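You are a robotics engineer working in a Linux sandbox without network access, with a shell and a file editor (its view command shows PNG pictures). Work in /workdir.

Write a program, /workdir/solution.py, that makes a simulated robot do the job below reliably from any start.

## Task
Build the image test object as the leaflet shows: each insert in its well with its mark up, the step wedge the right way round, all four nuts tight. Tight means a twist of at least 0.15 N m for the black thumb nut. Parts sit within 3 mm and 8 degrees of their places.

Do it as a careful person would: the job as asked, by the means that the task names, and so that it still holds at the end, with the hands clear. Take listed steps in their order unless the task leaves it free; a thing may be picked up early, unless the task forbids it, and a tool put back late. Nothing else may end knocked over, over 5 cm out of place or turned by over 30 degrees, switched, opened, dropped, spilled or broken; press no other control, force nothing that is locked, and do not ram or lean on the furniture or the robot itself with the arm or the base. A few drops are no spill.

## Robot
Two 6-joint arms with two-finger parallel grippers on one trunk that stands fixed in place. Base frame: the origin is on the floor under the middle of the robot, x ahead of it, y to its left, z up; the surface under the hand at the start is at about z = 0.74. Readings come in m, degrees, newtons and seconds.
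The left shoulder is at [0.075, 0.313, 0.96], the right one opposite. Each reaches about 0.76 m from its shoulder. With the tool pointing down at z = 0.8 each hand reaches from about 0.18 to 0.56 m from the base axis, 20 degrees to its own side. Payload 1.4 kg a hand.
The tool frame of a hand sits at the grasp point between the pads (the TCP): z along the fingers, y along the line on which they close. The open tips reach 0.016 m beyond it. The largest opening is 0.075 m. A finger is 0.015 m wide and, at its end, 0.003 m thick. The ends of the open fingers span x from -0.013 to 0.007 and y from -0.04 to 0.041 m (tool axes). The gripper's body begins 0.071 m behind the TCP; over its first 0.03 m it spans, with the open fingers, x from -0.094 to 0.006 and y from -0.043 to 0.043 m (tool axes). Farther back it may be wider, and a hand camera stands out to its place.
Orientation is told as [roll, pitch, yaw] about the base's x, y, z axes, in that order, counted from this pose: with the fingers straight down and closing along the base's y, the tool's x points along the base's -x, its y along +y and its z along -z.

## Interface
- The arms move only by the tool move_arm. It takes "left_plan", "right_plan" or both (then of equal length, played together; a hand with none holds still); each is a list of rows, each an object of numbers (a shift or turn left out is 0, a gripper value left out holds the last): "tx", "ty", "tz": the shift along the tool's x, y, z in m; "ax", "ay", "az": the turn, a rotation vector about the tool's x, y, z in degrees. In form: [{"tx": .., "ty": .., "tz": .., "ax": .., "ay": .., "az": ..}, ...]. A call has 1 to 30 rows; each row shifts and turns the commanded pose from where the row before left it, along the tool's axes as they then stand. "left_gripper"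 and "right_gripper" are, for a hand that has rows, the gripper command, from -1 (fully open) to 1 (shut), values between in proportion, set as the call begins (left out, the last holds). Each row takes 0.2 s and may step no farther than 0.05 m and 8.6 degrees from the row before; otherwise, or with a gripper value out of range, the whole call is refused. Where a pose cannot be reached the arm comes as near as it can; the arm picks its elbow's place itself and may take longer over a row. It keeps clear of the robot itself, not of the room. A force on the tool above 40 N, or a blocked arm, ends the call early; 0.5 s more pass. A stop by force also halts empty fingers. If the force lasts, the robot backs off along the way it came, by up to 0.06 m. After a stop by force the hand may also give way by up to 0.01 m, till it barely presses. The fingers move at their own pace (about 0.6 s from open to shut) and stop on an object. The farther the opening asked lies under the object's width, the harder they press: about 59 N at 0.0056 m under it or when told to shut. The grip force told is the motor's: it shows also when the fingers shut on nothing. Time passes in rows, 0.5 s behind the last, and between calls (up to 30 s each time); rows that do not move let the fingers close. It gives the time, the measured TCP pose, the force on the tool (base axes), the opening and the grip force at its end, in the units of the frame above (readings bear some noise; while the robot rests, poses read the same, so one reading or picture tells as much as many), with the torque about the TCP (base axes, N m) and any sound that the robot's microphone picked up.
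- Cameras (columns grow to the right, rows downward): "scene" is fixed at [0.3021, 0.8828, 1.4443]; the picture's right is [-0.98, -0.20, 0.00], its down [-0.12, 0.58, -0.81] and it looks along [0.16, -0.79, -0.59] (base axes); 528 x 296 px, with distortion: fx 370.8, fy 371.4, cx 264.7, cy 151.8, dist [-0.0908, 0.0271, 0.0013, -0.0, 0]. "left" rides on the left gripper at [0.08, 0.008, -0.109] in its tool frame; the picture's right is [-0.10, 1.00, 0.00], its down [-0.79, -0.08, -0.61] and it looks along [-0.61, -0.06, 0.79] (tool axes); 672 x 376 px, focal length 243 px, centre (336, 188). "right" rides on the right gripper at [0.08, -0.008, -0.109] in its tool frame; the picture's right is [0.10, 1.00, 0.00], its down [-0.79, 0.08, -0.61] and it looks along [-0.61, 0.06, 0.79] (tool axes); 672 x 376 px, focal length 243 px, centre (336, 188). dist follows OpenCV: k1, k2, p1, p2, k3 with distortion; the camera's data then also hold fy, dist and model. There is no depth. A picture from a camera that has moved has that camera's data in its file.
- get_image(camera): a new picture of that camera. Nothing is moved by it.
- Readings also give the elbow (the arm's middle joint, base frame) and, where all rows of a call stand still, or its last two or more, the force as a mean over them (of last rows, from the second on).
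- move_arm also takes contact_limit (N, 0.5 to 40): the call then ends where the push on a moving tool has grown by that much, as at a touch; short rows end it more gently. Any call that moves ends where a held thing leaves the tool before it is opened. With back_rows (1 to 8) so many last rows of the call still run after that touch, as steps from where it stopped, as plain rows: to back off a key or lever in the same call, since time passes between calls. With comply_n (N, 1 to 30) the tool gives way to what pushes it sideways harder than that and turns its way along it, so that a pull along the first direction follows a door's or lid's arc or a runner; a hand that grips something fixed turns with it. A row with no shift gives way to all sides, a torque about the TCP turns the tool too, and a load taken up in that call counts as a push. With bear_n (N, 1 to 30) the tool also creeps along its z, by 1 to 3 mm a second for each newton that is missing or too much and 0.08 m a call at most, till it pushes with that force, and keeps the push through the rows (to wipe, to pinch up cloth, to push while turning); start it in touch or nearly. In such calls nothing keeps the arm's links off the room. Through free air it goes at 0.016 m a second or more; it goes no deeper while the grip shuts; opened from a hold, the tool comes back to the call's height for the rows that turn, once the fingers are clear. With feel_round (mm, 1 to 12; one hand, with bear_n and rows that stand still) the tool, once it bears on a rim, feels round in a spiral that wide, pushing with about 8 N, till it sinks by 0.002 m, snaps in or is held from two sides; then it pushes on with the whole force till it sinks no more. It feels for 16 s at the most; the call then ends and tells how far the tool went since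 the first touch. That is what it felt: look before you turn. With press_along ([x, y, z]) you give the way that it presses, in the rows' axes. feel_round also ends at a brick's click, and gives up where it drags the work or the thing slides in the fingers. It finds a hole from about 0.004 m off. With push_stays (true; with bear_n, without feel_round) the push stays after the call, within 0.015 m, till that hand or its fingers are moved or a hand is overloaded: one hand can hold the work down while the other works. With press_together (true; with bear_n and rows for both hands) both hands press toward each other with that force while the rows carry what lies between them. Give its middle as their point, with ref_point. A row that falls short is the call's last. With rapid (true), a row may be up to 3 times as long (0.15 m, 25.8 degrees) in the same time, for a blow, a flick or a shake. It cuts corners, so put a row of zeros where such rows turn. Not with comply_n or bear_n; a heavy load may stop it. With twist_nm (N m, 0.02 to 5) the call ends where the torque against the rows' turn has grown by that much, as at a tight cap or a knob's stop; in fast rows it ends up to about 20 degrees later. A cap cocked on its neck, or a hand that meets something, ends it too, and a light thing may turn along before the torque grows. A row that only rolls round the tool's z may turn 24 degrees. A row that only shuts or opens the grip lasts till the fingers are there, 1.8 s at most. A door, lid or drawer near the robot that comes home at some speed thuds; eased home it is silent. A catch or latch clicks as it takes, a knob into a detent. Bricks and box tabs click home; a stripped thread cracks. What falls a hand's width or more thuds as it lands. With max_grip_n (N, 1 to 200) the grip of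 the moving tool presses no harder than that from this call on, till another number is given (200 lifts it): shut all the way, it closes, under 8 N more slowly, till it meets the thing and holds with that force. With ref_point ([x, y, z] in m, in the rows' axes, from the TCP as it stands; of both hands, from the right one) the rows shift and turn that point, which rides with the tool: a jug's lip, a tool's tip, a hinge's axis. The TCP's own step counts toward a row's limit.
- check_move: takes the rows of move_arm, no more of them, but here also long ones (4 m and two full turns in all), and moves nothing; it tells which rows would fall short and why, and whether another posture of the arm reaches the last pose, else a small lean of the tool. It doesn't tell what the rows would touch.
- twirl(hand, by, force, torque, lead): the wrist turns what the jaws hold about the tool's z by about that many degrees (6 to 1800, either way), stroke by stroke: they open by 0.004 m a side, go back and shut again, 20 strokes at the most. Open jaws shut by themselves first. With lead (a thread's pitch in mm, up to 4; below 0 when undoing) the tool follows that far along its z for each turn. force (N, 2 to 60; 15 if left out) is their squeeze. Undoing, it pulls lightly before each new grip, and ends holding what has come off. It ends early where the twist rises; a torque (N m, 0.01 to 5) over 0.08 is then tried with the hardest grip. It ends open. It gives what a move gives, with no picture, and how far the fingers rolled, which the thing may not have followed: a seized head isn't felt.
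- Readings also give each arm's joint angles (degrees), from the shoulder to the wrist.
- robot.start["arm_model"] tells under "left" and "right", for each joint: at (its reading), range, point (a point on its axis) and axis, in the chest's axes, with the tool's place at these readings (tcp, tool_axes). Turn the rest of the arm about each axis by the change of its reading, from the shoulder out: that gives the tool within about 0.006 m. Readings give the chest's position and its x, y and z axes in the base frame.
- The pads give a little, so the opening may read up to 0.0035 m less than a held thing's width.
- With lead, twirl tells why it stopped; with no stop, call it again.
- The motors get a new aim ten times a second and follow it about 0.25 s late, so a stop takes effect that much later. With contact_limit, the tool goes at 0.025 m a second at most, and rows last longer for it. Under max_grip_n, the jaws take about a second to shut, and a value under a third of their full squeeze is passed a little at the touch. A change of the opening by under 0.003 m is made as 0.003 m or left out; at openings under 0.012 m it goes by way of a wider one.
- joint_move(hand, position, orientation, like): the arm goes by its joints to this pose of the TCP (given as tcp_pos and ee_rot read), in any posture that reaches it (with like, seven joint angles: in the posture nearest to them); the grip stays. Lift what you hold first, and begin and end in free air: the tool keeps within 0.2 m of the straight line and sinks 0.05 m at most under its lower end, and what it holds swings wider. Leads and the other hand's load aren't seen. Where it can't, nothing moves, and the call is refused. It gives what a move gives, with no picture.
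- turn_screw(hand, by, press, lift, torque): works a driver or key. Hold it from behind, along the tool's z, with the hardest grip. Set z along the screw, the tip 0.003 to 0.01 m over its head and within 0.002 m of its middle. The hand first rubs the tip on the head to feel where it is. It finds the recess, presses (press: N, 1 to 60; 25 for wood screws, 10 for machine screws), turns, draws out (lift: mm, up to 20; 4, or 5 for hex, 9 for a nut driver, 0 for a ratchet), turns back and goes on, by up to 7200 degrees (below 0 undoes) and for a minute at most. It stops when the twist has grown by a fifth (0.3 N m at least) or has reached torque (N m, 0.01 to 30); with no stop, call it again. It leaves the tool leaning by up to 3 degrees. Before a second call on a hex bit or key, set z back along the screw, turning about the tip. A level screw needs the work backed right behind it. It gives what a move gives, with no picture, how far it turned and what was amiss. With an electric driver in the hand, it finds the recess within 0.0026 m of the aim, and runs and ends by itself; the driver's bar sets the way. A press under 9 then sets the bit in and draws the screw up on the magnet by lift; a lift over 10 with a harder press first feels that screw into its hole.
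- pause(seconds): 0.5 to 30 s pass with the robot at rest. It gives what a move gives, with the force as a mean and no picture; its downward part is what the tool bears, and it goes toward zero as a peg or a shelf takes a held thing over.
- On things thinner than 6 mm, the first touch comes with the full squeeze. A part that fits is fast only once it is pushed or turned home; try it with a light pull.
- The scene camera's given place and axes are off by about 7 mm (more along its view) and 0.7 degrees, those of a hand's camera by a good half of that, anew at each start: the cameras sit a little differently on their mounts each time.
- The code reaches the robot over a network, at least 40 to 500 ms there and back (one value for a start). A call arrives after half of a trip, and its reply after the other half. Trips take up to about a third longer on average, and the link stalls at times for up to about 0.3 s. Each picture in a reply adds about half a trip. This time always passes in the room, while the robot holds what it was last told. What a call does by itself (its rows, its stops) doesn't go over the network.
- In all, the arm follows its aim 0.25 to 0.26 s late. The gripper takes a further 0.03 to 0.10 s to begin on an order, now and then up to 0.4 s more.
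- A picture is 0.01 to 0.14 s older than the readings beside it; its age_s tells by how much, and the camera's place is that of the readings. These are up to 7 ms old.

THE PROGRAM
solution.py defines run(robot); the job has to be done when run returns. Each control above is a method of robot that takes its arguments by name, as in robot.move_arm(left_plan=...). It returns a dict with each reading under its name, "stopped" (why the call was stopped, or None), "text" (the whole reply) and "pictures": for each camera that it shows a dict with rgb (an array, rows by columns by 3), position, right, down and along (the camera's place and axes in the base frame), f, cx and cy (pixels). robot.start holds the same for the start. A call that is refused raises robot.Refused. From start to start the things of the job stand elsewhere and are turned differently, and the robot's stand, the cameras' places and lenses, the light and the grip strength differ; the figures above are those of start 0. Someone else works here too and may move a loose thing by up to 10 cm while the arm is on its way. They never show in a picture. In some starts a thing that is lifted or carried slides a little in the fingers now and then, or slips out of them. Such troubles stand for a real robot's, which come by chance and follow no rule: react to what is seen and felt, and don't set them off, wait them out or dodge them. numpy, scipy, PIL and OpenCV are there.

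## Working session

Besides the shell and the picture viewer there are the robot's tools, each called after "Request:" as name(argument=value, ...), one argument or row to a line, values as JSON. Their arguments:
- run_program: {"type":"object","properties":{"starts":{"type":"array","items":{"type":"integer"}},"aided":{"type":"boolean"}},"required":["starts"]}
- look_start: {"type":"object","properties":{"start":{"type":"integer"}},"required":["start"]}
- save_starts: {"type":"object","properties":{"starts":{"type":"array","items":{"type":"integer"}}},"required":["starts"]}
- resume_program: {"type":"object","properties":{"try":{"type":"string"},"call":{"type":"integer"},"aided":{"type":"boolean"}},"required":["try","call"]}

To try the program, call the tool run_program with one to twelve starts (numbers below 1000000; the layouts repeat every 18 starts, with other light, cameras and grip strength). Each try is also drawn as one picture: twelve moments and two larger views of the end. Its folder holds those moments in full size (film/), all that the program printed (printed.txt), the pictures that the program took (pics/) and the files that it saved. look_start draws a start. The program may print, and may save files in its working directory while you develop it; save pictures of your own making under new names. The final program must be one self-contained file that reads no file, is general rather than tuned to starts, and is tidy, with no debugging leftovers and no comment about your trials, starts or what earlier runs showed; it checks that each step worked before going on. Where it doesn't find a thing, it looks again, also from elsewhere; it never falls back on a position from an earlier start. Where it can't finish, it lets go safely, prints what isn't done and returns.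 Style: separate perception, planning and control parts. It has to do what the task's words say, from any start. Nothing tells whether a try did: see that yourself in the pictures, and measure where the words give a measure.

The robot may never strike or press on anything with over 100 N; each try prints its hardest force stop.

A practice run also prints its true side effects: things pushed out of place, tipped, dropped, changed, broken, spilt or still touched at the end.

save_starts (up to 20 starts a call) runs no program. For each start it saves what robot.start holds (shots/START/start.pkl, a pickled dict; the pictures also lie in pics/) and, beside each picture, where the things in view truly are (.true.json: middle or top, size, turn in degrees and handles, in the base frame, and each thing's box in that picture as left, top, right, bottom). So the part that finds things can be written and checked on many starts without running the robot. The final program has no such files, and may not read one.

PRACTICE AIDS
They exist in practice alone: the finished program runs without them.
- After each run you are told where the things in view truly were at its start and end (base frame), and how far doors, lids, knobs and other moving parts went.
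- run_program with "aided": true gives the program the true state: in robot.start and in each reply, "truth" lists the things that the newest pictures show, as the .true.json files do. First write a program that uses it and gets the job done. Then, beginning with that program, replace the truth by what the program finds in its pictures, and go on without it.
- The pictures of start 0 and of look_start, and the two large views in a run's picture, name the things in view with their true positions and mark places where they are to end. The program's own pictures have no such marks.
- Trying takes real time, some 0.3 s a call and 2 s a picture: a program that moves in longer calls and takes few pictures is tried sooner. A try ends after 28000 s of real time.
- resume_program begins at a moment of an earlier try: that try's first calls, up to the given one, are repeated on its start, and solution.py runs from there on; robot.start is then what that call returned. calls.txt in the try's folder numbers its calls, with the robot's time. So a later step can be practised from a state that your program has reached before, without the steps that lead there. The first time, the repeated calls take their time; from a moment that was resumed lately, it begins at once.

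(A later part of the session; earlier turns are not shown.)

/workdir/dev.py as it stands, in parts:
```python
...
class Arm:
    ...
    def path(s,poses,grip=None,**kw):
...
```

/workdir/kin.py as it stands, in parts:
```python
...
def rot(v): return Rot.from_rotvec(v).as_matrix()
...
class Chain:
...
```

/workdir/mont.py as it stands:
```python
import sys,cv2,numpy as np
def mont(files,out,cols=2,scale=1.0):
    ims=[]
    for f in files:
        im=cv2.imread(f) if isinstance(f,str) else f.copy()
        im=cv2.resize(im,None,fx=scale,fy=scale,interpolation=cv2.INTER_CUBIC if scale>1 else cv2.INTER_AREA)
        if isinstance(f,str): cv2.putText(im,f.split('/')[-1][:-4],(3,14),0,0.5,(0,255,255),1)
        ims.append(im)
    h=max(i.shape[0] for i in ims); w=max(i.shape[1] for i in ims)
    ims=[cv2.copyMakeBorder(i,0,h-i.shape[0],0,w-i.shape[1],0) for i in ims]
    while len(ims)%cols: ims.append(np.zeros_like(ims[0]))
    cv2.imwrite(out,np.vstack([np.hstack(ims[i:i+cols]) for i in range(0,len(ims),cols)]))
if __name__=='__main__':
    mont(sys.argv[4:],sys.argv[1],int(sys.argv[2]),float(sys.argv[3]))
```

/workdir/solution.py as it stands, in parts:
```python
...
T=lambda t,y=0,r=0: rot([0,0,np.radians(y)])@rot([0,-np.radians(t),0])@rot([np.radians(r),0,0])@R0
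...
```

```bash
cd /workdir; grep step runs/005_start3/printed.txt | head -24 | cut -c1-150; grep -c SHORT runs/005_start3/printed.txt; python3 -c "
import pickle,cv2
from mont import mont
st,log=pickle.load(open('runs/005_start3/log.pkl','rb'))
mont([log[i][3]['pictures'][log[i][0]]['rgb'][...,::-1] for i in [0,3,7,30,50,80]],'tmp/m.png',2,1.15)
"
```

```text
step t 96.9 cmd [ 0.4575 -0.005   0.841 ] err mm [1.7005 0.1996 4.4002] rot [-0.68 -0.24 -0.07] F [-5.2, 4.4, -0.1] T [-0.06, -0.02, -0.02] w 0.075 0.
step t 97.9 cmd [ 0.459 -0.005  0.841] err mm [ 1.5005 -0.5004  3.7002] rot [-0.68 -0.24 -0.07] F [-4.2, 3.1, -0.3] T [-0.03, -0.02, 0.0] w 0.075 0.1 
step t 98.8 cmd [ 0.4605 -0.005   0.841 ] err mm [ 1.3005 -0.5004  3.9002] rot [-0.62 -0.16  0.03] F [-6.3, 4.5, -0.4] T [-0.02, -0.02, 0.0] w 0.075 0
step t 99.8 cmd [ 0.462 -0.005  0.841] err mm [ 1.3005 -1.4004  4.2002] rot [-0.68 -0.24  0.03] F [-6.5, 5.2, 0.1] T [-0.02, -0.03, 0.03] w 0.075 0.0 
step t 100.8 cmd [ 0.4605 -0.005   0.841 ] err mm [-0.0995  0.1996 -0.0998] rot [-0.19  0.4   0.03] F [3.6, -3.5, 0.4] T [-0.03, 0.05, -0.02] w 0.075 
step t 101.8 cmd [ 0.459 -0.005  0.841] err mm [ 1.4005  0.2996 -0.2998] rot [-0.19  0.4   0.03] F [2.2, -1.5, 0.2] T [0.0, 0.05, 0.01] w 0.075 0.0 No
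step t 102.8 cmd [ 0.4575 -0.005   0.841 ] err mm [-1.4995  2.8996 -8.7998] rot [ 0.54  1.35 -0.06] F [3.0, -2.2, -0.1] T [0.01, 0.05, 0.01] w 0.075 0
step t 103.9 cmd [ 0.456 -0.005  0.841] err mm [-1.1995  3.3996 -6.7998] rot [ 0.36  1.11 -0.06] F [6.7, -4.8, -0.6] T [0.04, 0.04, -0.03] w 0.075 0.1
step t 104.9 cmd [ 0.456  -0.0035  0.841 ] err mm [-1.0995  2.6996 -7.0998] rot [ 0.36  1.11 -0.06] F [3.6, -3.6, 0.8] T [0.01, 0.02, -0.01] w 0.075 0
step t 105.9 cmd [ 0.456 -0.002  0.841] err mm [-1.2995  2.1996 -6.8998] rot [0.36 1.11 0.04] F [7.4, -5.5, 0.3] T [-0.02, 0.0, 0.05] w 0.075 0.1 None
step t 106.9 cmd [ 0.456  -0.0005  0.841 ] err mm [-1.9995  2.0996 -7.5998] rot [0.42 1.19 0.14] F [1.8, -0.6, -1.3] T [-0.02, -0.01, 0.03] w 0.075 0.
step t 107.9 cmd [0.456 0.001 0.841] err mm [-1.7995  0.4996 -7.5998] rot [0.36 1.11 0.14] F [5.3, -3.5, 0.4] T [0.01, 0.02, 0.0] w 0.075 0.0 None
step t 108.9 cmd [ 0.456  -0.0005  0.841 ] err mm [-2.0995  1.7996 -7.7998] rot [0.36 1.11 0.14] F [1.6, -0.4, -0.5] T [-0.02, 0.01, 0.01] w 0.075 0.0
step t 109.8 cmd [ 0.456 -0.002  0.841] err mm [-0.9995  1.4996 -5.0998] rot [0.11 0.8  0.04] F [1.2, -1.1, -0.2] T [-0.01, 0.03, -0.03] w 0.075 0.2 N
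step t 110.8 cmd [ 0.456  -0.0035  0.841 ] err mm [ 0.2005  1.1996 -1.9998] rot [-0.19  0.4  -0.07] F [-4.4, 3.0, -1.1] T [-0.01, -0.01, 0.0] w 0.075 
step t 112.0 cmd [ 0.456 -0.005  0.841] err mm [1.6005 1.2996 1.7002] rot [-0.49  0.   -0.07] F [1.3, -1.6, 0.7] T [0.0, 0.04, 0.0] w 0.075 0.0 None
step t 113.0 cmd [ 0.456  -0.005   0.8425] err mm [ 1.2005  1.7996 -0.2998] rot [-0.37  0.16 -0.07] F [-5.4, 5.1, -1.0] T [-0.05, -0.03, -0.01] w 0.07
step t 114.1 cmd [ 0.456 -0.005  0.844] err mm [ 1.0005  1.5996 -1.4998] rot [-0.37  0.16 -0.07] F [-4.1, 4.2, -0.2] T [-0.04, -0.01, -0.03] w 0.075 0
step t 115.1 cmd [ 0.456  -0.005   0.8455] err mm [ 1.0005  1.7996 -0.0998] rot [-0.37  0.16 -0.07] F [-2.9, 1.8, -0.6] T [-0.03, -0.03, -0.04] w 0.07
step t 116.1 cmd [ 0.456 -0.005  0.847] err mm [1.7005 1.3996 1.3002] rot [-0.49  0.   -0.07] F [-2.9, 3.4, -0.8] T [0.02, 0.0, -0.04] w 0.075 0.1 Non
step t 117.0 cmd [ 0.456  -0.005   0.8455] err mm [1.9005 1.3996 2.9002] rot [-0.49  0.   -0.07] F [0.2, 0.6, 0.0] T [-0.02, 0.01, 0.02] w 0.075 0.0 N
step t 118.0 cmd [ 0.456 -0.005  0.844] err mm [2.2005 1.1996 3.9002] rot [-0.56 -0.08 -0.07] F [0.9, -1.0, 1.6] T [0.02, 0.02, -0.01] w 0.075 0.0 Non
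step t 119.1 cmd [ 0.456  -0.005   0.8425] err mm [0.4005 1.9996 1.4002] rot [-0.31  0.24 -0.07] F [-3.2, 3.0, 1.0] T [-0.03, 0.02, -0.06] w 0.075 0.0
step t 120.1 cmd [ 0.456 -0.005  0.841] err mm [1.3005 1.5996 2.8002] rot [-0.43  0.08 -0.07] F [0.9, -0.6, 1.0] T [-0.01, 0.01, -0.01] w 0.075 0.1 No
0
```

View /workdir/tmp/m.png

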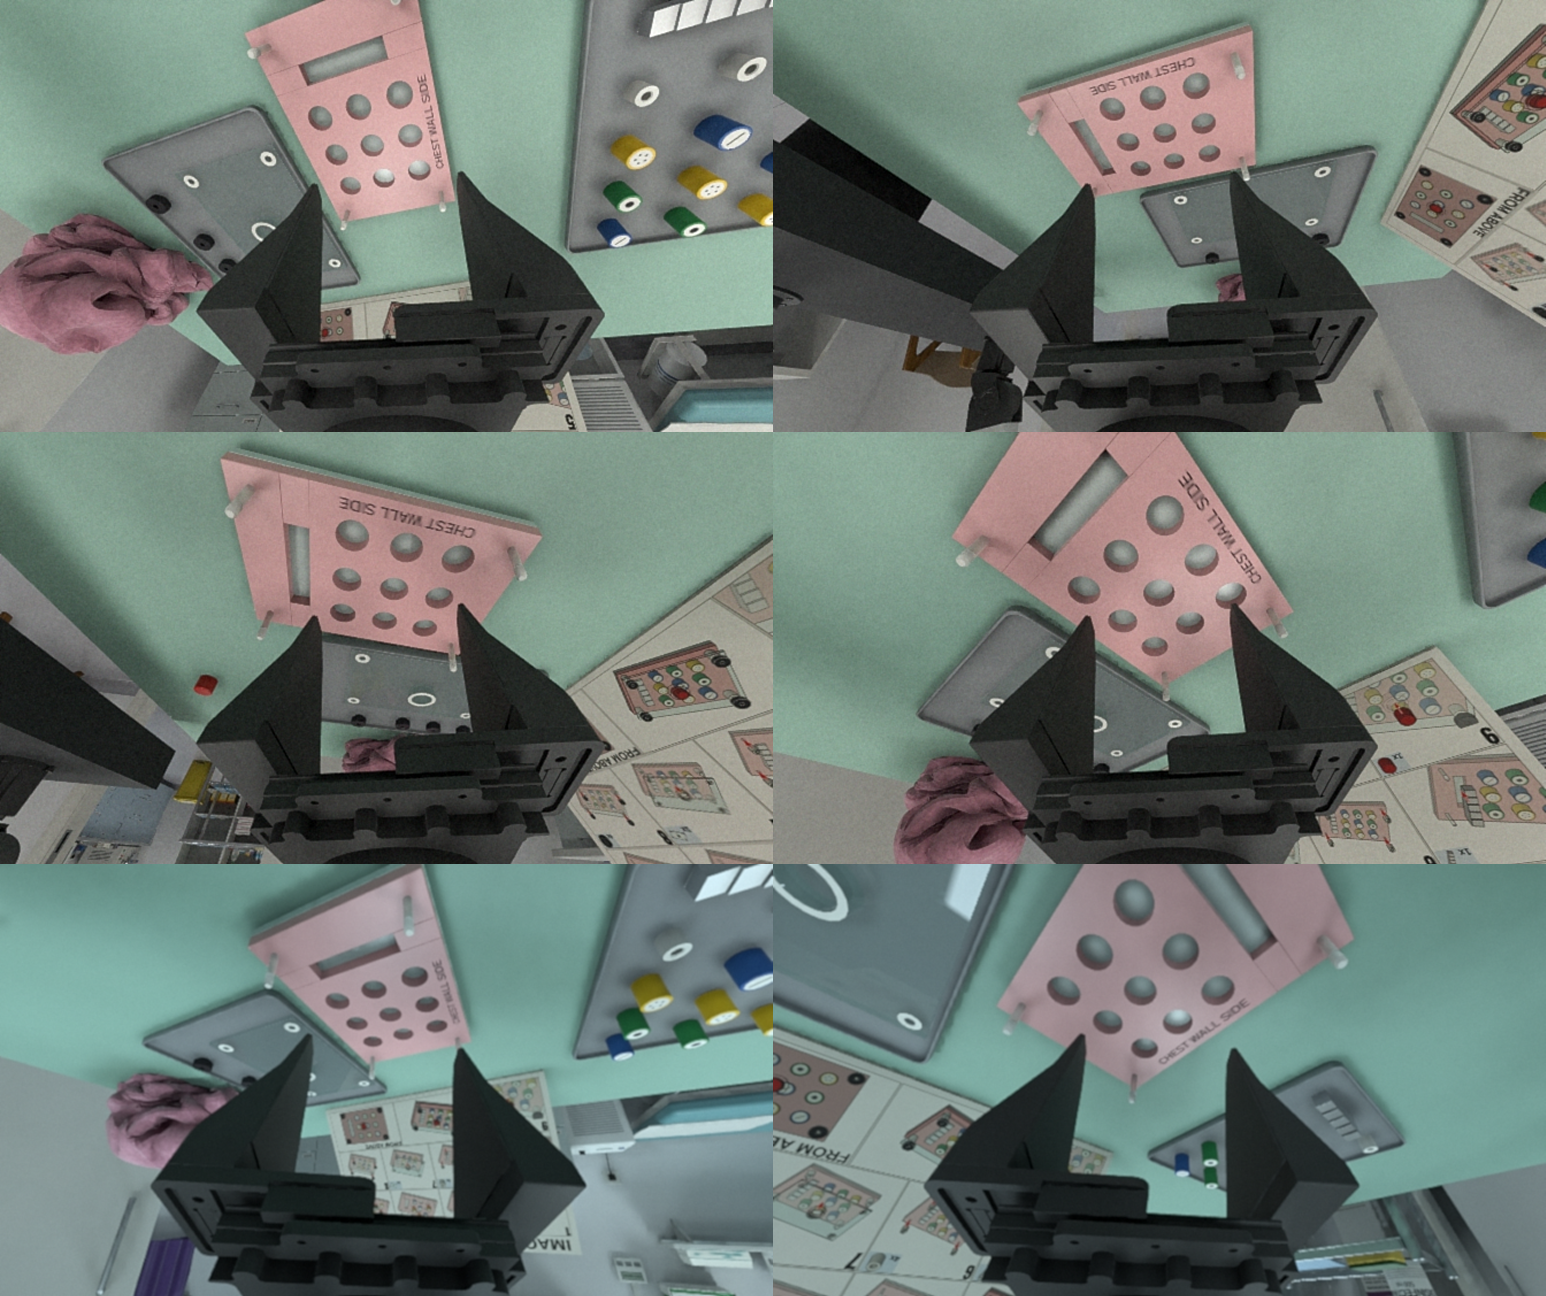

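```bash
cd /workdir; cat > vis.py <<'EOF'
import numpy as np, cv2
from kin import *
class Cam:
    def __init__(s,pic):
        s.img=pic['rgb'].astype('f4'); s.c=np.array(pic['position'],float)
        s.R=Rot.from_matrix(np.array([pic['right'],pic['down'],pic['along']]).T).as_matrix()
        s.f=pic['f']; s.pp=np.array([pic['cx'],pic['cy']],float)-0.5
    def proj(s,X):
        Y=(X-s.c)@s.R; return Y[...,:2]/np.maximum(Y[...,2:],1e-3)*s.f+s.pp
    def ray(s,uv):
        uv=np.asarray(uv,float); n=(uv-s.pp)/s.f
        return np.concatenate([n,np.ones(n.shape[:-1]+(1,))],-1)@s.R.T
    def back(s,uv,z):
        r=s.ray(uv); return s.c+r*((z-s.c[2])/r[...,2:])
def samp(im,uv,border=np.nan):
    sh=uv.shape[:-1]; m=uv.reshape(sh[0],-1,2).astype('f4')
    o=cv2.remap(im,m,None,cv2.INTER_LINEAR,borderMode=cv2.BORDER_CONSTANT,borderValue=(border,)*4)
    return o.reshape(sh+im.shape[2:])
def circle(c,r,n=32):
    a=np.arange(n)*2*np.pi/n; e=np.c_[np.cos(a),np.sin(a),0*a]
    return np.array(c)+r*e,e
def rect(c,hx,hy,d=0.004,m=0.003):
    P=[];N=[]
    for sg in(1,-1):
        for t in np.arange(-hy+m,hy-m+1e-9,d): P.append([sg*hx,t,0]);N.append([sg,0,0])
        for t in np.arange(-hx+m,hx-m+1e-9,d): P.append([t,sg*hy,0]);N.append([0,sg,0])
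    return np.array(P)+c,np.array(N,float)
def plate_edges(g):
    P=[];N=[]
    for i in range(3):
        for j in range(3):
            p,n=circle([g['x0']+(i-1)*g['px'],(j-1)*g['py'],0],g['r']);P.append(p);N.append(-n)
    p,n=rect([g['sx'],0,0],g['shx'],g['shy']);P.append(p);N.append(-n)
    p,n=rect([0,0,0],g['hx'],g['hy']);P.append(p);N.append(n)
    return np.vstack(P),np.vstack(N)
def normals2d(cam,P,N):
    t=np.cross([0,0,1.],N); uv=cam.proj(P); d=cam.proj(P+1e-4*t)-uv
    n=np.c_[d[:,1],-d[:,0]]; n/=np.linalg.norm(n,axis=1)[:,None]+1e-12
    n*=np.sign(((cam.proj(P+1e-4*N)-uv)*n).sum(1))[:,None]
    return uv,n
def find_edges(im,uv,n,k):
    s=np.arange(-k-1,k+1.01,0.5)
    pr=samp(im,uv[:,None]+s[None,:,None]*n[:,None])
    g=np.nan_to_num(pr[:,:-2]-pr[:,2:]); s=s[1:-1]
    i=np.argmax((g*np.exp(-0.5*(s/(1.0*k))**2))[:,1:-1],1)+1; r=np.arange(len(g))
    a,b,c=g[r,i-1],g[r,i],g[r,i+1]; den=a-2*b+c
    ok=(b>=a)&(b>=c)&(den<0)&np.isfinite(pr).all(1)
    off=s[i]+0.25*(a-c)/np.where(ok,den,-1)
    return uv+off[:,None]*n,np.where(ok,b,0)
EOF
cat > tmp/fit1.py <<'EOF'
import sys; sys.path.insert(0,'/workdir')
import pickle
from vis import *
from mont import mont
from scipy.optimize import least_squares
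G=dict(x0=-0.0145,px=0.038,py=0.038,r=0.012,sx=0.06,shx=0.009,shy=0.037,hx=0.1,hy=0.0675)
def template(res=0.002):
    X,Y=np.meshgrid(np.arange(-0.13,0.1301,res),np.arange(-0.13,0.1301,res))
    t=np.where((abs(X)<0.1)&(abs(Y)<0.0675),1.,np.where((abs(X)<0.11)&(abs(Y)<0.0775),-1,0))
    for i in range(3):
        for j in range(3): t[np.hypot(X-G['x0']-(i-1)*.038,Y-(j-1)*.038)<0.012]=-3
    t[(abs(X-.06)<.009)&(abs(Y)<.037)]=-3
    return t.astype('f4')
def locate(cam,c,yaw,z=0.756):
    im=cv2.GaussianBlur(cam.img,(0,0),0.8); pk=np.log((im[...,0]+5)/(im[...,1]+5))
    res=0.002; X,Y=np.meshgrid(np.arange(-0.2,0.2001,res),np.arange(-0.2,0.2001,res))
    uv=cam.proj(np.dstack([X+c[0],Y+c[1],0*X+z])); m=samp(pk,uv); R=samp(im[...,0].copy(),uv)
    thr=np.nanpercentile(m,92); r0=np.nanmedian(R[m>thr-0.08])
    m=np.nan_to_num(np.where(np.isnan(m)|(R<0.35*r0),0,np.where((m>thr-0.15)&(R>0.8*r0),1,-1))).astype('f4')
    best=None; T=template()
    for a in yaw+np.arange(-10,11,2):
      for sc in (0.9,0.95,1,1.05,1.1):
        Tr=cv2.warpAffine(T,cv2.getRotationMatrix2D((65,65),-a,sc),T.shape)
        s=cv2.matchTemplate(m,Tr,cv2.TM_CCORR)/sc; _,v,_,l=cv2.minMaxLoc(s)
        if best is None or v>best[0]: best=(v,a,c[0]+(l[0]-35)*res,c[1]+(l[1]-35)*res,sc)
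    return best
def fit(cam,G,ks=(10,7,5,3,2,2)):
    P,N=plate_edges(G); im=cv2.GaussianBlur(cam.img[...,0]-0.3*cam.img[...,1],(0,0),0.8)
    ok=cv2.erode((cv2.GaussianBlur(cam.img.max(2),(0,0),1)>55).astype('u1'),np.ones((7,7))).astype('f4')
    for k in ks:
        uv,n=normals2d(cam,P,N); e,w=find_edges(im,uv,n,k); sel=(w>3)&(samp(ok,uv[None],0)[0]>0.9)
        c0,R0_=cam.c,cam.R
        def res(x):
            cam.c=c0+x[:3]; cam.R=rot(x[3:])@R0_; return ((cam.proj(P[sel])-e[sel])*n[sel]).sum(1)
        r=least_squares(res,np.zeros(6),loss='cauchy',f_scale=0.15*k,x_scale=[1e-3]*3+[5e-3]*3); rr=res(r.x)
    return sel,e,n,rr
if __name__=='__main__':
    st,log=pickle.load(open(sys.argv[1],'rb'))
    pl=[t for t in st['truth'] if 'pink' in t['name']][0]; out=[]; ims=[]
    for h,cmd,d,pic in log:
        cam=Cam(pic['pictures'][h]); v,a,x,y,sc=locate(cam,pl['centre'],pl['yaw'])
        Rz=rot([0,0,np.radians(a)]); cr,Rr=cam.c,cam.R
        cam.c=Rz.T@(cam.c-[x,y,0.756])/sc; cam.R=Rz.T@cam.R
        sel,e,n,rr=fit(cam,G); out.append(dict(h=h,cmd=cmd,d=d,cr=cr,Rr=Rr,c=cam.c,R=cam.R,sel=sel,e=e,n=n,rr=rr))
        print(h,sel.sum(),np.median(abs(rr)).round(2),(abs(rr)<0.5).mean().round(2),end=' | ')
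    pickle.dump((pl,out),open(sys.argv[2],'wb'))
EOF
time python3 tmp/fit1.py runs/005_start3/log.pkl tmp/fit3.pkl
```

```text
left 355 0.26 0.7 | left 328 0.23 0.68 | left 304 0.24 0.65 | left 374 0.23 0.7 | left 333 0.19 0.71 | left 322 0.26 0.7 | left 340 0.2 0.73 | left 342 0.23 0.7 | left 379 0.14 0.76 | left 328 0.32 0.66 | left 373 0.21 0.69 | left 329 0.19 0.74 | left 369 0.2 0.73 | left 300 0.23 0.71 | left 353 0.29 0.68 | left 349 0.17 0.73 | left 336 0.21 0.75 | left 276 0.36 0.68 | left 339 0.23 0.69 | left 357 0.16 0.73 | left 313 0.24 0.6 | left 368 0.17 0.71 | left 300 0.28 0.65 | left 293 0.26 0.66 | left 301 0.24 0.67 | left 306 0.3 0.62 | left 302 0.3 0.65 | left 311 0.28 0.68 | left 311 0.27 0.64 | left 303 0.27 0.67 | left 288 0.28 0.65 | left 284 0.25 0.69 | left 296 0.27 0.68 | left 303 0.26 0.67 | left 300 0.27 0.64 | left 298 0.26 0.67 | left 302 0.3 0.63 | left 300 0.28 0.67 | left 306 0.33 0.68 | left 294 0.27 0.68 | left 303 0.23 0.69 | left 304 0.26 0.7 | left 312 0.32 0.66 | left 291 0.24 0.69 | left 292 0.29 0.65 | left 305 0.31 0.69 | right 299 0.13 0.74 | right 240 0.37 0.65 | right 259 0.18 0.77 | right 298 0.16 0.76 | right 307 0.13 0.75 | right 294 0.17 0.71 | right 267 0.18 0.74 | right 254 0.17 0.78 | right 241 0.31 0.7 | right 315 0.14 0.75 | right 298 0.13 0.76 | right 272 0.17 0.74 | right 251 0.28 0.63 | right 296 0.15 0.78 | right 292 0.17 0.77 | right 309 0.17 0.72 | right 264 0.2 0.73 | right 299 0.16 0.79 | right 284 0.18 0.75 | right 261 0.13 0.77 | right 233 0.42 0.56 | right 303 0.12 0.74 | right 244 0.23 0.72 | right 251 0.2 0.7 | right 232 0.23 0.76 | right 248 0.19 0.68 | right 244 0.19 0.69 | right 246 0.2 0.7 | right 260 0.17 0.68 | right 251 0.2 0.73 | right 257 0.19 0.74 | right 236 0.19 0.74 | right 244 0.25 0.67 |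 right 240 0.2 0.68 | right 256 0.23 0.7 | right 251 0.19 0.63 | right 225 0.19 0.73 | right 247 0.18 0.72 | right 242 0.19 0.76 | right 240 0.19 0.72 | right 244 0.2 0.71 | right 251 0.2 0.68 | right 244 0.2 0.71 | right 263 0.22 0.73 | right 249 0.18 0.72 | right 245 0.2 0.73 | 
real	0m11.424s
user	0m11.293s
sys	0m0.268s
```

```bash
cd /workdir; cat > tmp/ba.py <<'EOF'
import sys; sys.path.insert(0,'/workdir'); sys.path.insert(0,'/workdir/tmp')
import pickle
from vis import *
import fit1
from scipy.optimize import least_squares
np.set_printoptions(precision=3,suppress=True,linewidth=160)
st,log=pickle.load(open('runs/005_start3/log.pkl','rb')); pl,out=pickle.load(open('tmp/fit3.pkl','rb'))
G=dict(fit1.G); keys=['x0','px','py','r','sx','shx','shy','hx','hy']
import vis
def pe(g):
    P=[];N=[]
    for i in range(3):
        for j in range(3):
            p,n=circle([g['x0']+(i-1)*g['px'],(j-1)*g['py'],0],g['r']);P.append(p);N.append(-n)
    p,n=rect([0,0,0],.009,.037);P.append(p*[g['shx']/.009,g['shy']/.037,0]+[g['sx'],0,0]);N.append(-n)
    p,n=rect([0,0,0],.1,.0675);P.append(p*[g['hx']/.1,g['hy']/.0675,0]);N.append(n)
    return np.vstack(P),np.vstack(N)
fit1.plate_edges=pe
for h,idx in (('left',range(22)),('right',range(46,68))):
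    cams=[]; G=dict(fit1.G)
    for i in idx:
        cam=Cam(log[i][3]['pictures'][h]); cam.c=out[i]['c']; cam.R=out[i]['R']; cams.append(cam)
    for it in range(3):
        obs=[fit1.fit(c,G,(4,3,2) if it<2 else (2,)) for c in cams]
        c0=[(c.c,c.R) for c in cams]; ks=[k for k in keys if k!='px']; f0=cams[0].f; pp0=cams[0].pp
        def res(x):
            g=dict(G); g.update({k:G[k]+x[i]*1e-3 for i,k in enumerate(ks)}); P,N=pe(g); r=[]
            for j,(c,(sel,e,n,_)) in enumerate(zip(cams,obs)):
                y=x[12+6*j:18+6*j]; c.c=c0[j][0]+y[:3]*1e-3; c.R=rot(y[3:]*5e-3)@c0[j][1]; c.f=f0+x[8]; c.pp=pp0+x[9:11]
                uv=c.proj(P[sel]); d=(uv-c.pp)/c.f; uv=c.pp+c.f*d*(1+0.01*x[11]*(d*d).sum(1,keepdims=True))
                r.append(((uv-e[sel])*n[sel]).sum(1))
            return np.concatenate(r),g
        r=least_squares(lambda x:res(x)[0],np.zeros(12+6*len(cams)),loss='cauchy',f_scale=0.3,max_nfev=15); rr,G=res(r.x)
        print(h,{k:round(v*1e3,2) for k,v in G.items()},cams[0].f,cams[0].pp,r.x[11],np.median(abs(rr)))
EOF
time python3 tmp/ba.py | sed 's/np.float64//g'
```

```text
left {'x0': (-15.95), 'px': 38.0, 'py': (38.02), 'r': (11.32), 'sx': (59.37), 'shx': (8.64), 'shy': (36.72), 'hx': (100.16), 'hy': (67.68)} 243.79291504821015 [335.18  188.004] -0.0948440039305233 0.10214122956761364
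left {'x0': (-16.01), 'px': 38.0, 'py': (38.01), 'r': (11.3), 'sx': (59.31), 'shx': (8.62), 'shy': (36.67), 'hx': (100.13), 'hy': (67.66)} 243.9762177499156 [335.309 188.242] -0.06775199649067924 0.08128898683478805
left {'x0': (-16.02), 'px': 38.0, 'py': (38.01), 'r': (11.3), 'sx': (59.3), 'shx': (8.62), 'shy': (36.66), 'hx': (100.13), 'hy': (67.66)} 244.00699912414322 [335.303 188.434] -0.14425137811308875 0.08342938350045838
right {'x0': (-15.85), 'px': 38.0, 'py': (38.08), 'r': (11.23), 'sx': (59.45), 'shx': (8.57), 'shy': (36.63), 'hx': (100.28), 'hy': (67.8)} 245.30204024407382 [335.817 190.353] -0.18223867463132837 0.09925388998541468
right {'x0': (-15.97), 'px': 38.0, 'py': (38.04), 'r': (11.2), 'sx': (59.35), 'shx': (8.54), 'shy': (36.58), 'hx': (100.25), 'hy': (67.76)} 244.66557819715453 [335.742 189.947] -0.23766120744489871 0.0938048099556083
right {'x0': (-16.0), 'px': 38.0, 'py': (38.03), 'r': (11.19), 'sx': (59.32), 'shx': (8.53), 'shy': (36.57), 'hx': (100.22), 'hy': (67.73)} 244.52619492629663 [335.707 189.703] -0.20615049256012444 0.09875042301964126
real	0m21.423s
user	0m30.988s
sys	0m0.424s
```

```bash
cd /workdir; sed -i "s/^G=dict.*/G=dict(x0=-0.016,px=0.038,py=0.038,r=0.01127,sx=0.0593,shx=0.0086,shy=0.03663,hx=0.10017,hy=0.06768)/" tmp/fit1.py; python3 tmp/fit1.py runs/005_start3/log.pkl tmp/fit3.pkl >/dev/null; cat > tmp/an.py <<'EOF'
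import sys; sys.path.insert(0,'/workdir'); sys.path.insert(0,'/workdir/tmp')
import pickle
from vis import *
np.set_printoptions(precision=2,suppress=True,linewidth=200)
st,log=pickle.load(open('runs/005_start3/log.pkl','rb')); pl,out=pickle.load(open('tmp/fit3.pkl','rb'))
Rp=rot([0,0,np.radians(pl['yaw'])]); cp=np.r_[pl['centre'][:2],0.756]
for i,o in enumerate(out):
    h=o['h']; d=o['d']; C=Chain(st,h); q=np.array(d[h+'_joint angles'])[[0,1,3,4,5,6]]
    p,R=np.array(d[h+'_tcp_pos']),rpy(*d[h+'_ee_rot']); pf,Rf=C.fk(q)
    c=Rp@o['c']+cp; Rc=Rp@o['R']; D=Rc@o['Rr'].T
    ptrue=c+D@(p-o['cr'])
    if i<34 or 46<=i<60: print(h[0],q,'fk',(pf-p)*1e3,'| cam',(c-o['cr'])*1e3,'tcp',(ptrue-p)*1e3,'rot tool',np.degrees(R.T@Rot.from_matrix(D).as_rotvec()))
print(R.T@(o['cr']-p)*1e3, R.T@o['Rr']*100)
EOF
python3 tmp/an.py
```

```text
l [31.4 60.7 30.3 83.9 83.8 18.4] fk [-0.05 -0.03  0.21] | cam [ 0.51 -2.32  1.91] tcp [-1.68  4.99 -2.25] rot tool [-3.06  2.09 -0.86]
l [ 41.8  39.7  86.3  28.9 100.2  11.6] fk [ 0.39 -0.1   0.24] | cam [-0.77  3.21 -0.07] tcp [-0.59  9.05 -4.75] rot tool [-2.4   2.34 -0.22]
l [36.3 51.  60.3 59.7 99.8 62.4] fk [-0.53  0.18  0.05] | cam [ 2.23 -0.87 -2.6 ] tcp [ 0.62  4.83 -1.96] rot tool [-3.06 -0.68  0.01]
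l [ 29.   52.5  45.4  75.8  71.9 -73.1] fk [-0.14 -0.17  0.41] | cam [0.26 2.01 4.3 ] tcp [-0.59  6.54 -1.42] rot tool [ 1.95  3.13 -1.36]
l [38.2 60.3 31.3 84.1 91.9 13.4] fk [-0.28  0.08 -0.26] | cam [ 1.85 -0.53  2.3 ] tcp [ 0.85  6.66 -1.2 ] rot tool [-2.66  2.21 -0.69]
l [ 34.4  47.8  70.   53.1  68.5 -74.8] fk [-0.01  0.08 -0.26] | cam [0.14 4.84 2.36] tcp [-0.32  9.12 -3.75] rot tool [ 2.24  3.17 -1.52]
l [ 34.8  36.3  87.9  35.6  81.3 -11.2] fk [-0.26 -0.03 -0.02] | cam [-0.18  4.11  2.93] tcp [-0.18  9.58 -3.9 ] rot tool [-1.39  3.26 -1.04]
l [ 32.1  50.6  61.3  57.5  75.1 -40.9] fk [-0.06  0.04 -0.12] | cam [0.15 1.71 5.54] tcp [-0.43  6.87 -1.4 ] rot tool [ 0.17  3.67 -1.18]
l [ 32.   17.9 103.1  32.3  81.9 -15. ] fk [ 0.4   0.06 -0.02] | cam [-2.53  2.05  2.77] tcp [-2.51  6.61 -4.24] rot tool [-1.06  3.29 -0.74]
l [37.  49.7 53.  69.5 98.  45.2] fk [-0.11 -0.06 -0.28] | cam [ 3.82 -0.42 -0.8 ] tcp [ 2.32  6.18 -1.64] rot tool [-3.24  0.35 -0.4 ]
l [ 26.8  39.6  70.8  59.7  72.5 -77. ] fk [ 0.1  -0.24  0.14] | cam [-0.72  2.64  2.81] tcp [-1.59  6.9  -2.62] rot tool [ 2.21  2.91 -1.34]
l [ 26.1  38.8  83.8  43.4  64.5 -70. ] fk [-0.41 -0.29  0.19] | cam [-1.29  4.68  2.34] tcp [-1.91  7.97 -3.98] rot tool [ 1.96  3.09 -1.6 ]
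l [ 36.1  53.4  46.4  70.9  80.3 -43.2] fk [ 0.23  0.02 -0.25] | cam [1.39 2.76 5.6 ] tcp [ 1.27  8.48 -0.81] rot tool [ 0.33  3.67 -1.16]
l [ 41.4  59.5  43.4  65.8  93.3 -24. ] fk [-0.22 -0.17  0.23] | cam [1.11 0.86 4.45] tcp [ 0.99  7.67 -1.4 ] rot tool [-0.72  3.7  -0.47]
l [ 41.7  59.5  39.   78.6  88.2 -62.7] fk [-0.14  0.02  0.05] | cam [1.89 1.74 4.95] tcp [2.2  8.08 0.01] rot tool [ 1.43  3.48 -0.93]
l [ 28.8  23.2  97.8  38.7  72.2 -24.3] fk [-0.12  0.23  0.14] | cam [-1.17  3.22  2.98] tcp [-1.37  7.55 -4.4 ] rot tool [-0.69  3.42 -1.21]
l [ 37.   52.6  54.8  64.4  86.4 -22. ] fk [-0.01 -0.35 -0.12] | cam [1.85 1.39 5.97] tcp [1.55 7.99 0.17] rot tool [-0.99  3.48 -0.9 ]
l [34.9 54.  54.2 64.6 99.2 64.8] fk [ 0.21 -0.35 -0.41] | cam [ 2.65 -0.88 -2.75] tcp [ 0.65  4.76 -2.04] rot tool [-3.01 -0.68 -0.1 ]
l [ 47.5  36.   88.3  38.8 112.8  38.8] fk [-0.18  0.36 -0.2 ] | cam [ 1.17  3.05 -1.69] tcp [ 0.97  8.37 -2.67] rot tool [-2.94  0.61  0.31]
l [35.6 29.4 89.8 40.9 84.2 -1.6] fk [ 0.08 -0.28  0.25] | cam [-0.82  1.18  3.25] tcp [-1.08  6.96 -3.01] rot tool [-2.01  2.94 -0.69]
l [ 39.7  54.1  51.6  67.6 104.4  67.4] fk [ 0.22  0.3  -0.33] | cam [ 3.99  0.88 -3.09] tcp [ 2.49  6.62 -1.62] rot tool [-2.95 -0.93 -0.13]
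l [30.8 25.6 94.1 39.9 81.8 -5. ] fk [-0.06 -0.2   0.33] | cam [-1.07  0.96  3.79] tcp [-1.69  6.56 -2.91] rot tool [-1.82  3.11 -0.84]
l [37.2 60.3 43.7 65.4 89.5 -0.3] fk [ 0.28  0.   -0.05] | cam [1.98 0.4  4.27] tcp [ 1.27  7.27 -0.92] rot tool [-2.08  2.94 -0.75]
l [37.2 60.8 42.9 65.7 89.5 -0.4] fk [-0.06  0.08 -0.04] | cam [1.65 0.57 3.81] tcp [ 1.04  7.42 -1.28] rot tool [-2.08  2.89 -0.77]
l [37.1 61.5 41.7 66.3 89.5 -0.4] fk [ 0.06  0.1  -0.86] | cam [1.38 0.37 3.9 ] tcp [ 0.69  7.02 -1.12] rot tool [-2.05  2.85 -0.68]
l [37.1 62.  40.4 66.9 89.5 -0.4] fk [ 0.06 -0.13  0.33] | cam [ 1.09 -0.55  4.18] tcp [ 0.35  6.27 -1.02] rot tool [-2.1   2.93 -0.67]
l [37.2 62.1 41.3 66.7 89.5 -0.4] fk [-0.07 -0.55 -0.17] | cam [1.57 0.09 3.57] tcp [ 0.71  6.86 -1.58] rot tool [-2.03  2.94 -0.7 ]
l [37.2 62.1 41.3 66.8 89.5 -0.4] fk [-0.4  -0.39  0.03] | cam [ 1.59 -0.08  3.79] tcp [ 0.73  6.77 -1.4 ] rot tool [-2.06  2.97 -0.7 ]
l [37.2 62.1 43.2 66.  89.5 -0.4] fk [ 0.19 -0.1   0.26] | cam [1.81 0.38 3.35] tcp [ 0.87  7.48 -1.81] rot tool [-2.09  3.03 -0.77]
l [37.3 61.  44.9 65.1 89.6 -0.3] fk [ 0.02 -0.38  0.05] | cam [2.09 0.58 3.19] tcp [ 1.21  7.62 -1.97] rot tool [-2.09  3.   -0.75]
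l [37.2 61.  45.1 65.  89.5 -0.4] fk [-0.05 -0.38 -0.52] | cam [1.91 0.33 3.23] tcp [ 1.04  7.34 -1.87] rot tool [-2.08  2.98 -0.75]
l [37.1 60.5 46.  64.6 89.5 -0.4] fk [-0.28  0.03 -0.47] | cam [ 1.48 -0.13  3.37] tcp [ 0.51  6.82 -1.77] rot tool [-2.09  3.   -0.67]
l [37.  60.2 46.7 64.3 89.5 -0.4] fk [-0.02  0.04 -0.32] | cam [ 0.93 -0.86  3.49] tcp [-0.05  5.82 -1.48] rot tool [-2.06  2.89 -0.56]
l [37.  60.1 46.9 64.1 89.5 -0.4] fk [-0.08  0.04 -0.37] | cam [ 0.93 -0.95  3.47] tcp [-0.11  5.89 -1.64] rot tool [-2.08  2.98 -0.6 ]
r [ 48.9  33.7  84.4  46.4 114.3  64.6] fk [-0.25  0.18 -0.06] | cam [ 0.3   1.26 -5.01] tcp [ 0.79  2.45 -4.49] rot tool [-0.26 -0.2  -0.58]
r [36.1 70.3 25.1 76.6 92.9 24.3] fk [-0.29  0.58 -0.08] | cam [-1.12  2.02 -7.25] tcp [-0.05  3.78 -5.68] rot tool [-0.2  -0.92 -0.8 ]
r [ 40.8  47.6  64.   57.3 105.3  66.7] fk [-0.48  0.14 -0.5 ] | cam [ 1.75 -0.15 -5.63] tcp [ 2.48  1.04 -5.16] rot tool [-0.35 -0.17 -0.53]
r [33.8 30.5 88.5 41.7 82.5 -3.1] fk [-0.17 -0.27 -0.44] | cam [-1.23  2.98 -5.04] tcp [-0.87  4.45 -2.96] rot tool [ 0.17 -1.05 -1.03]
r [ 51.2  38.8  75.4  58.5 116.4  80. ] fk [ 0.19 -0.24  0.03] | cam [ 1.16  1.26 -5.75] tcp [ 1.59  1.88 -5.45] rot tool [-0.12 -0.13 -0.38]
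r [ 35.3  30.3  94.8  32.9  84.3 -12.7] fk [0.29 0.55 0.51] | cam [-1.95  3.29 -5.78] tcp [-1.92  4.86 -3.59] rot tool [ 0.32 -1.14 -1.15]
r [ 39.   57.8  45.   71.4  83.3 -42.5] fk [-0.08  0.16 -0.45] | cam [-2.68  1.13 -7.39] tcp [-1.85  2.45 -6.04] rot tool [ 0.76 -0.9  -0.6 ]
r [ 35.   53.5  54.6  63.9  81.8 -14. ] fk [0.03 0.28 0.24] | cam [-1.79  2.86 -7.29] tcp [-1.37  4.51 -5.5 ] rot tool [ 0.31 -1.04 -1.07]
r [34.4 61.2 43.2 68.3 84.9 21.9] fk [-0.06  0.13  0.04] | cam [-0.77  2.25 -7.07] tcp [ 0.33  4.23 -5.3 ] rot tool [-0.24 -0.96 -1.01]
r [ 35.1  44.1  65.1  59.9  82.7 -51.6] fk [ 0.24 -0.34 -0.2 ] | cam [-2.5   1.29 -6.98] tcp [-1.96  2.59 -5.48] rot tool [ 0.84 -0.9  -0.74]
r [ 37.4  26.7  90.5  44.4  90.5 -15. ] fk [-0.22  0.35 -0.34] | cam [-1.24  2.23 -6.59] tcp [-0.93  3.88 -4.52] rot tool [ 0.28 -1.15 -0.8 ]
r [ 35.2  50.8  62.2  58.9  78.4 -58.6] fk [ 0.12  0.11 -0.26] | cam [-3.92  2.32 -6.15] tcp [-3.72  3.53 -4.75] rot tool [ 0.97 -0.88 -1.1 ]
r [31.5 61.  40.6 75.9 94.7 69.2] fk [-0.35  0.29  0.34] | cam [ 0.45  0.4  -5.45] tcp [ 1.98  2.31 -5.12] rot tool [-0.68 -0.12 -0.82]
r [ 27.7  45.4  63.8  62.4  69.1 -70.3] fk [0.2  0.13 0.  ] | cam [-3.41  2.43 -5.09] tcp [-3.33  3.33 -3.68] rot tool [ 1.01 -0.81 -1.21]
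[  80.12   -9.89 -110.16] [[  9.98 -78.71 -60.87]
 [ 99.5    7.84   6.17]
 [ -0.08 -61.18  79.1 ]]
```

```bash
cd /workdir; cat > tmp/an2.py <<'EOF'
import sys; sys.path.insert(0,'/workdir'); sys.path.insert(0,'/workdir/tmp')
import pickle
from vis import *
from scipy.optimize import least_squares
np.set_printoptions(precision=2,suppress=True,linewidth=200)
st,log=pickle.load(open(sys.argv[1],'rb')); pl,out=pickle.load(open(sys.argv[2],'rb'))
def grav(C,q):
    p,R,P,A=C.fk(q,True)
    pts=[((P[1]+P[2])/2,1.5,2),((P[2]+P[3])/2,1.0,3),((P[3]+P[4])/2,0.4,4),(P[5],0.4,5),(p+R@[-0.04,0,-0.11],0.7,6)]
    return np.array([sum(np.cross(x-P[i],[0,0,-9.8*m])@A[i] for x,m,k in pts if k>i) for i in range(6)])
for h in ('left','right'):
    C=Chain(st,h); O=[o for o in out if o['h']==h]; D=[]
    for o in O:
        d=o['d']; q=np.array(d[h+'_joint angles'])[[0,1,3,4,5,6]]; p,R=np.array(d[h+'_tcp_pos']),rpy(*d[h+'_ee_rot'])
        q2,_=C.ik(p,R,q); qc,_=C.ik(*o['cmd'],q); pf,Rf=C.fk(q2)
        D.append((q2,Rf.T@(o['cr']-pf),Rf.T@o['Rr'],o['c'],o['R'],grav(C,q2),np.clip((qc-q2)/0.3,-1,1),qc-q2))
    mc=np.mean([d[1] for d in D],0); mR=Rot.from_matrix([d[2] for d in D]).mean().as_matrix()
    def res(x,use):
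        x=x*use; Rp=rot([0,0,np.radians(pl['yaw']+x[2])]); cp=np.r_[pl['centre'][:2]+x[:2]*1e-3,0.756+x[3]*1e-3]; r=[]
        for q,_,_,c,Rc,g,sg,_ in D:
            p,R=C.fk(q+x[4:10]+x[16:22]*g+x[22:28]*sg)
            Rm=R@rot(np.radians(x[13:16]))@mR; cm=p+R@(mc+x[10:13]*1e-3); Ro=Rp@Rc; co=Rp@c+cp
            t=mR.T@(-mc)
            r.append(np.r_[(co+Ro@t-cm-Rm@t)*1e3,np.degrees(Rot.from_matrix(Ro@Rm.T).as_rotvec())*3])
        return np.array(r)
    for name,n in (('offs',16),('grav',22),('back',28)):
        use=(np.arange(28)<n)*1.
        r=least_squares(lambda x:np.r_[res(x,use).ravel(),0.02*x,x[:2],x[2]*2,x[9]*.2],np.zeros(28)); x=r.x
        print(h,name,'rms',res(x,use)[:22].std(0),res(x,use)[22:].std(0)); print('   plate',x[:4],'dq',x[4:10],'mount',x[10:16],'grav',x[16:22],'back',x[22:28])
    if len(sys.argv)>3:
      for d,r in zip(D,res(x,use)): print(d[0],d[-1],r)
EOF
python3 tmp/an2.py runs/005_start3/log.pkl tmp/fit3.pkl
```

```text
left offs rms [0.92 1.09 1.05 0.42 0.43 0.43] [0.41 0.56 0.47 0.12 0.12 0.23]
   plate [-4.75  3.66 -0.   -0.98] dq [-0.04  0.47  0.43  1.63  2.28  0.03] mount [-0.9  -1.2  -3.47  0.25  0.36 -0.62] grav [0. 0. 0. 0. 0. 0.] back [0. 0. 0. 0. 0. 0.]
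left grav rms [0.86 1.02 1.02 0.57 0.62 0.39] [0.4  0.56 0.4  0.12 0.12 0.23]
   plate [-3.67  2.9  -0.13 -0.34] dq [-0.05  1.46  4.52  1.43  2.32  0.02] mount [-1.04 -0.95 -5.32  0.29  0.55 -0.49] grav [ 0.   -0.05 -0.89  0.57 -2.23 13.18] back [0. 0. 0. 0. 0. 0.]
left back rms [0.83 0.73 0.87 0.43 0.6  0.35] [0.31 0.34 0.3  0.13 0.13 0.18]
   plate [-3.33  2.48  0.14  2.84] dq [0.02 1.65 3.02 1.66 2.29 0.04] mount [-1.58 -1.87 -9.    0.17  0.48 -0.72] grav [-0.   -0.04 -0.67  0.35 -1.85 -2.8 ] back [-0.21 -0.04  0.04  0.06 -0.06 -0.04]
right offs rms [0.66 0.81 0.69 0.26 0.22 0.51] [0.55 0.68 0.34 0.15 0.13 0.26]
   plate [ 2.1   1.45  0.19 -0.38] dq [ 0.02  0.02  0.76 -1.5  -0.39  0.01] mount [-0.82  1.11  3.03  0.39 -0.25 -0.97] grav [0. 0. 0. 0. 0. 0.] back [0. 0. 0. 0. 0. 0.]
right grav rms [0.59 0.78 0.68 0.3  0.34 0.49] [0.55 0.67 0.33 0.15 0.12 0.26]
   plate [0.72 0.37 0.29 6.84] dq [ 0.02 -1.8   3.02 -0.62 -0.37  0.01] mount [-0.86  0.94  2.48  0.35 -0.27 -1.05] grav [-0.    0.09 -0.47  0.14  0.31 27.1 ] back [0. 0. 0. 0. 0. 0.]
right back rms [0.4  0.45 0.71 0.28 0.3  0.33] [0.41 0.43 0.21 0.14 0.1  0.17]
   plate [ 1.07  0.61  0.33 11.98] dq [-0.   -1.78  1.98 -0.08 -0.37  0.01] mount [-1.73  0.92 -0.7   0.35 -0.33 -1.1 ] grav [-0.    0.1  -0.38  0.1   0.5  16.16] back [-0.16 -0.03 -0.01 -0.03 -0.03 -0.02]
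```

```bash
cd /workdir; cat > tmp/an3.py <<'EOF'
import sys; sys.path.insert(0,'/workdir')
import pickle
from vis import *
np.set_printoptions(precision=2,suppress=True,linewidth=200,floatmode='fixed',sign=' ')
st,log=pickle.load(open(sys.argv[1],'rb')); prev=None
for i,(h,cmd,d,_) in enumerate(log[:46]):
    C=Chain(st,h); q=np.array(d[h+'_joint angles'])[[0,1,3,4,5,6]]; p,R=np.array(d[h+'_tcp_pos']),rpy(*d[h+'_ee_rot'])
    q2,_=C.ik(p,R,q); qc,_=C.ik(*cmd,q)
    if prev is not None: print('moved',(q2-prev).round(0).astype(int) if i<23 else q2-prev,'cmd-q',qc-q2)
    prev=q2
EOF
python3 tmp/an3.py runs/005_start3/log.pkl
```

```text
moved [ 10 -21  56 -55  16  -7] cmd-q [ 0.34 -0.92  0.43 -0.52  0.42 -0.37]
moved [ -6  11 -26  31   0  51] cmd-q [-0.18  0.56 -0.24  0.20  0.03  0.38]
moved [  -7    2  -15   16  -28 -136] cmd-q [-0.28  0.17  0.28 -0.03 -0.45 -0.48]
moved [  9   8 -14   8  20  86] cmd-q [ 0.29  0.61 -0.50  0.51  0.51  0.38]
moved [ -4 -13  39 -31 -24 -88] cmd-q [-0.27 -0.80 -0.03  0.09 -0.46 -0.74]
moved [  0 -11  18 -17  13  64] cmd-q [ 0.12 -0.99  0.56 -0.38  0.04  0.32]
moved [ -3  14 -27  22  -6 -30] cmd-q [-0.15  0.87 -0.59  0.34 -0.26 -0.42]
moved [  0 -33  42 -25   7  26] cmd-q [-0.07 -0.55  0.19 -0.27  0.49  0.53]
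moved [  5  32 -50  37  16  60] cmd-q [ 0.24  0.40 -0.00  0.05  0.16  0.38]
moved [ -10  -10   18  -10  -26 -122] cmd-q [-0.18 -1.03  0.47 -0.12 -0.54 -0.37]
moved [ -1  -1  13 -16  -8   7] cmd-q [-0.04 -1.08  0.47 -0.34 -0.40  0.33]
moved [ 10  14 -37  27  16  27] cmd-q [ 0.30  1.22 -1.65  1.21  0.50  0.56]
moved [ 5  6 -3 -5 13 19] cmd-q [ 0.18  0.68 -0.78  0.66  0.12  0.11]
moved [  0   0  -4  13  -5 -39] cmd-q [ 0.18 -0.45  0.73 -0.01 -0.22 -0.51]
moved [-13 -36  59 -40 -16  38] cmd-q [ 0.02 -0.92  0.72 -0.80 -0.08  0.45]
moved [  8  29 -43  26  14   2] cmd-q [ 0.29  0.93 -1.14  0.71  0.29  0.39]
moved [-2  1 -1  0 13 87] cmd-q [-0.09  0.30 -0.05 -0.11  0.08  0.25]
moved [ 13 -18  34 -26  13 -26] cmd-q [ 0.33 -1.10  0.68 -0.58  0.66 -0.40]
moved [-12  -7   2   2 -29 -40] cmd-q [ 0.02 -0.70  0.05  0.40 -0.07 -0.27]
moved [  4  25 -38  27  20  69] cmd-q [ 0.40  1.06 -1.36  1.06  0.62  0.76]
moved [ -9 -28  43 -28 -23 -72] cmd-q [-0.26 -0.80  0.53 -0.66 -0.46 -0.37]
moved [  6  35 -50  25   8   5] cmd-q [ 0.26  0.58 -0.12  0.13  0.45  0.25]
moved [-0.03  0.63 -1.05  0.42 -0.00 -0.03] cmd-q [ 0.19  0.47 -0.07  0.19  0.44  0.18]
moved [-0.09  0.67 -1.33  0.76  0.00  0.01] cmd-q [ 0.18  0.35  0.22 -0.07  0.42  0.07]
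moved [-0.02  0.63 -1.28  0.55 -0.00 -0.02] cmd-q [ 0.10  0.28  0.41 -0.09  0.40 -0.01]
moved [ 0.05  0.03  0.92 -0.15  0.01  0.05] cmd-q [ 0.14 -0.31  0.57 -0.46  0.41  0.04]
moved [-0.01 -0.03  0.10 -0.07 -0.00 -0.01] cmd-q [ 0.25 -0.82  1.50 -0.89  0.42  0.15]
moved [ 0.07  0.06  1.85 -0.70  0.00 -0.03] cmd-q [ 0.28 -1.40  0.66 -0.67  0.44  0.28]
moved [ 0.04 -1.12  1.69 -0.87  0.00  0.04] cmd-q [ 0.35 -0.79 -0.06 -0.26  0.45  0.34]
moved [-0.08 -0.16  0.37 -0.21 -0.01 -0.08] cmd-q [ 0.29 -1.01  0.30 -0.39  0.44  0.29]
moved [-0.08 -0.32  0.57 -0.25  0.00  0.02] cmd-q [ 0.24 -1.06  0.44 -0.48  0.42  0.13]
moved [-0.08 -0.38  0.89 -0.41  0.00  0.02] cmd-q [ 0.19 -1.04  0.24 -0.40  0.39 -0.02]
moved [-0.00 -0.08  0.16 -0.17 -0.00 -0.00] cmd-q [ 0.06 -1.32  0.76 -0.54  0.37 -0.14]
moved [ 0.04 -0.04  0.12 -0.08  0.01  0.04] cmd-q [ 0.15 -0.92 -0.04 -0.14  0.38 -0.05]
moved [ 0.09  0.05 -0.72  0.27 -0.00 -0.01] cmd-q [ 0.20 -0.60 -0.02 -0.08  0.41  0.09]
moved [ 0.08 -0.09 -0.55  0.13 -0.01 -0.02] cmd-q [ 0.25 -0.15 -0.18  0.12  0.44  0.24]
moved [ 0.03 -0.11 -0.63  0.24  0.00  0.03] cmd-q [ 0.35  0.35 -0.27  0.22  0.46  0.34]
moved [-0.02  0.10 -0.07  0.17 -0.00 -0.02] cmd-q [ 0.37  0.23 -0.51  0.38  0.46  0.36]
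moved [ 0.03 -0.02 -0.04  0.05  0.01  0.03] cmd-q [ 0.34  0.24 -0.80  0.66  0.46  0.33]
moved [-0.02 -0.07 -0.52  0.59 -0.00 -0.02] cmd-q [ 0.36  0.31 -0.61  0.40  0.46  0.35]
moved [-0.01 -0.03 -0.61  0.44 -0.00 -0.01] cmd-q [ 0.37  0.34 -0.34  0.31  0.47  0.36]
moved [-0.01  0.07 -0.15  0.08 -0.00 -0.01] cmd-q [ 0.38  0.27  0.14 -0.11  0.47  0.37]
moved [-0.00 -0.03  0.16 -0.24 -0.00 -0.00] cmd-q [ 0.39  0.30  0.31 -0.22  0.47  0.38]
moved [ 0.05 -0.07  1.04 -0.57  0.01  0.05] cmd-q [ 0.33  0.38 -0.41  0.02  0.46  0.33]
moved [-0.03  0.05 -0.06 -0.18 -0.01 -0.02] cmd-q [ 0.36  0.35 -0.03 -0.12  0.46  0.35]
```

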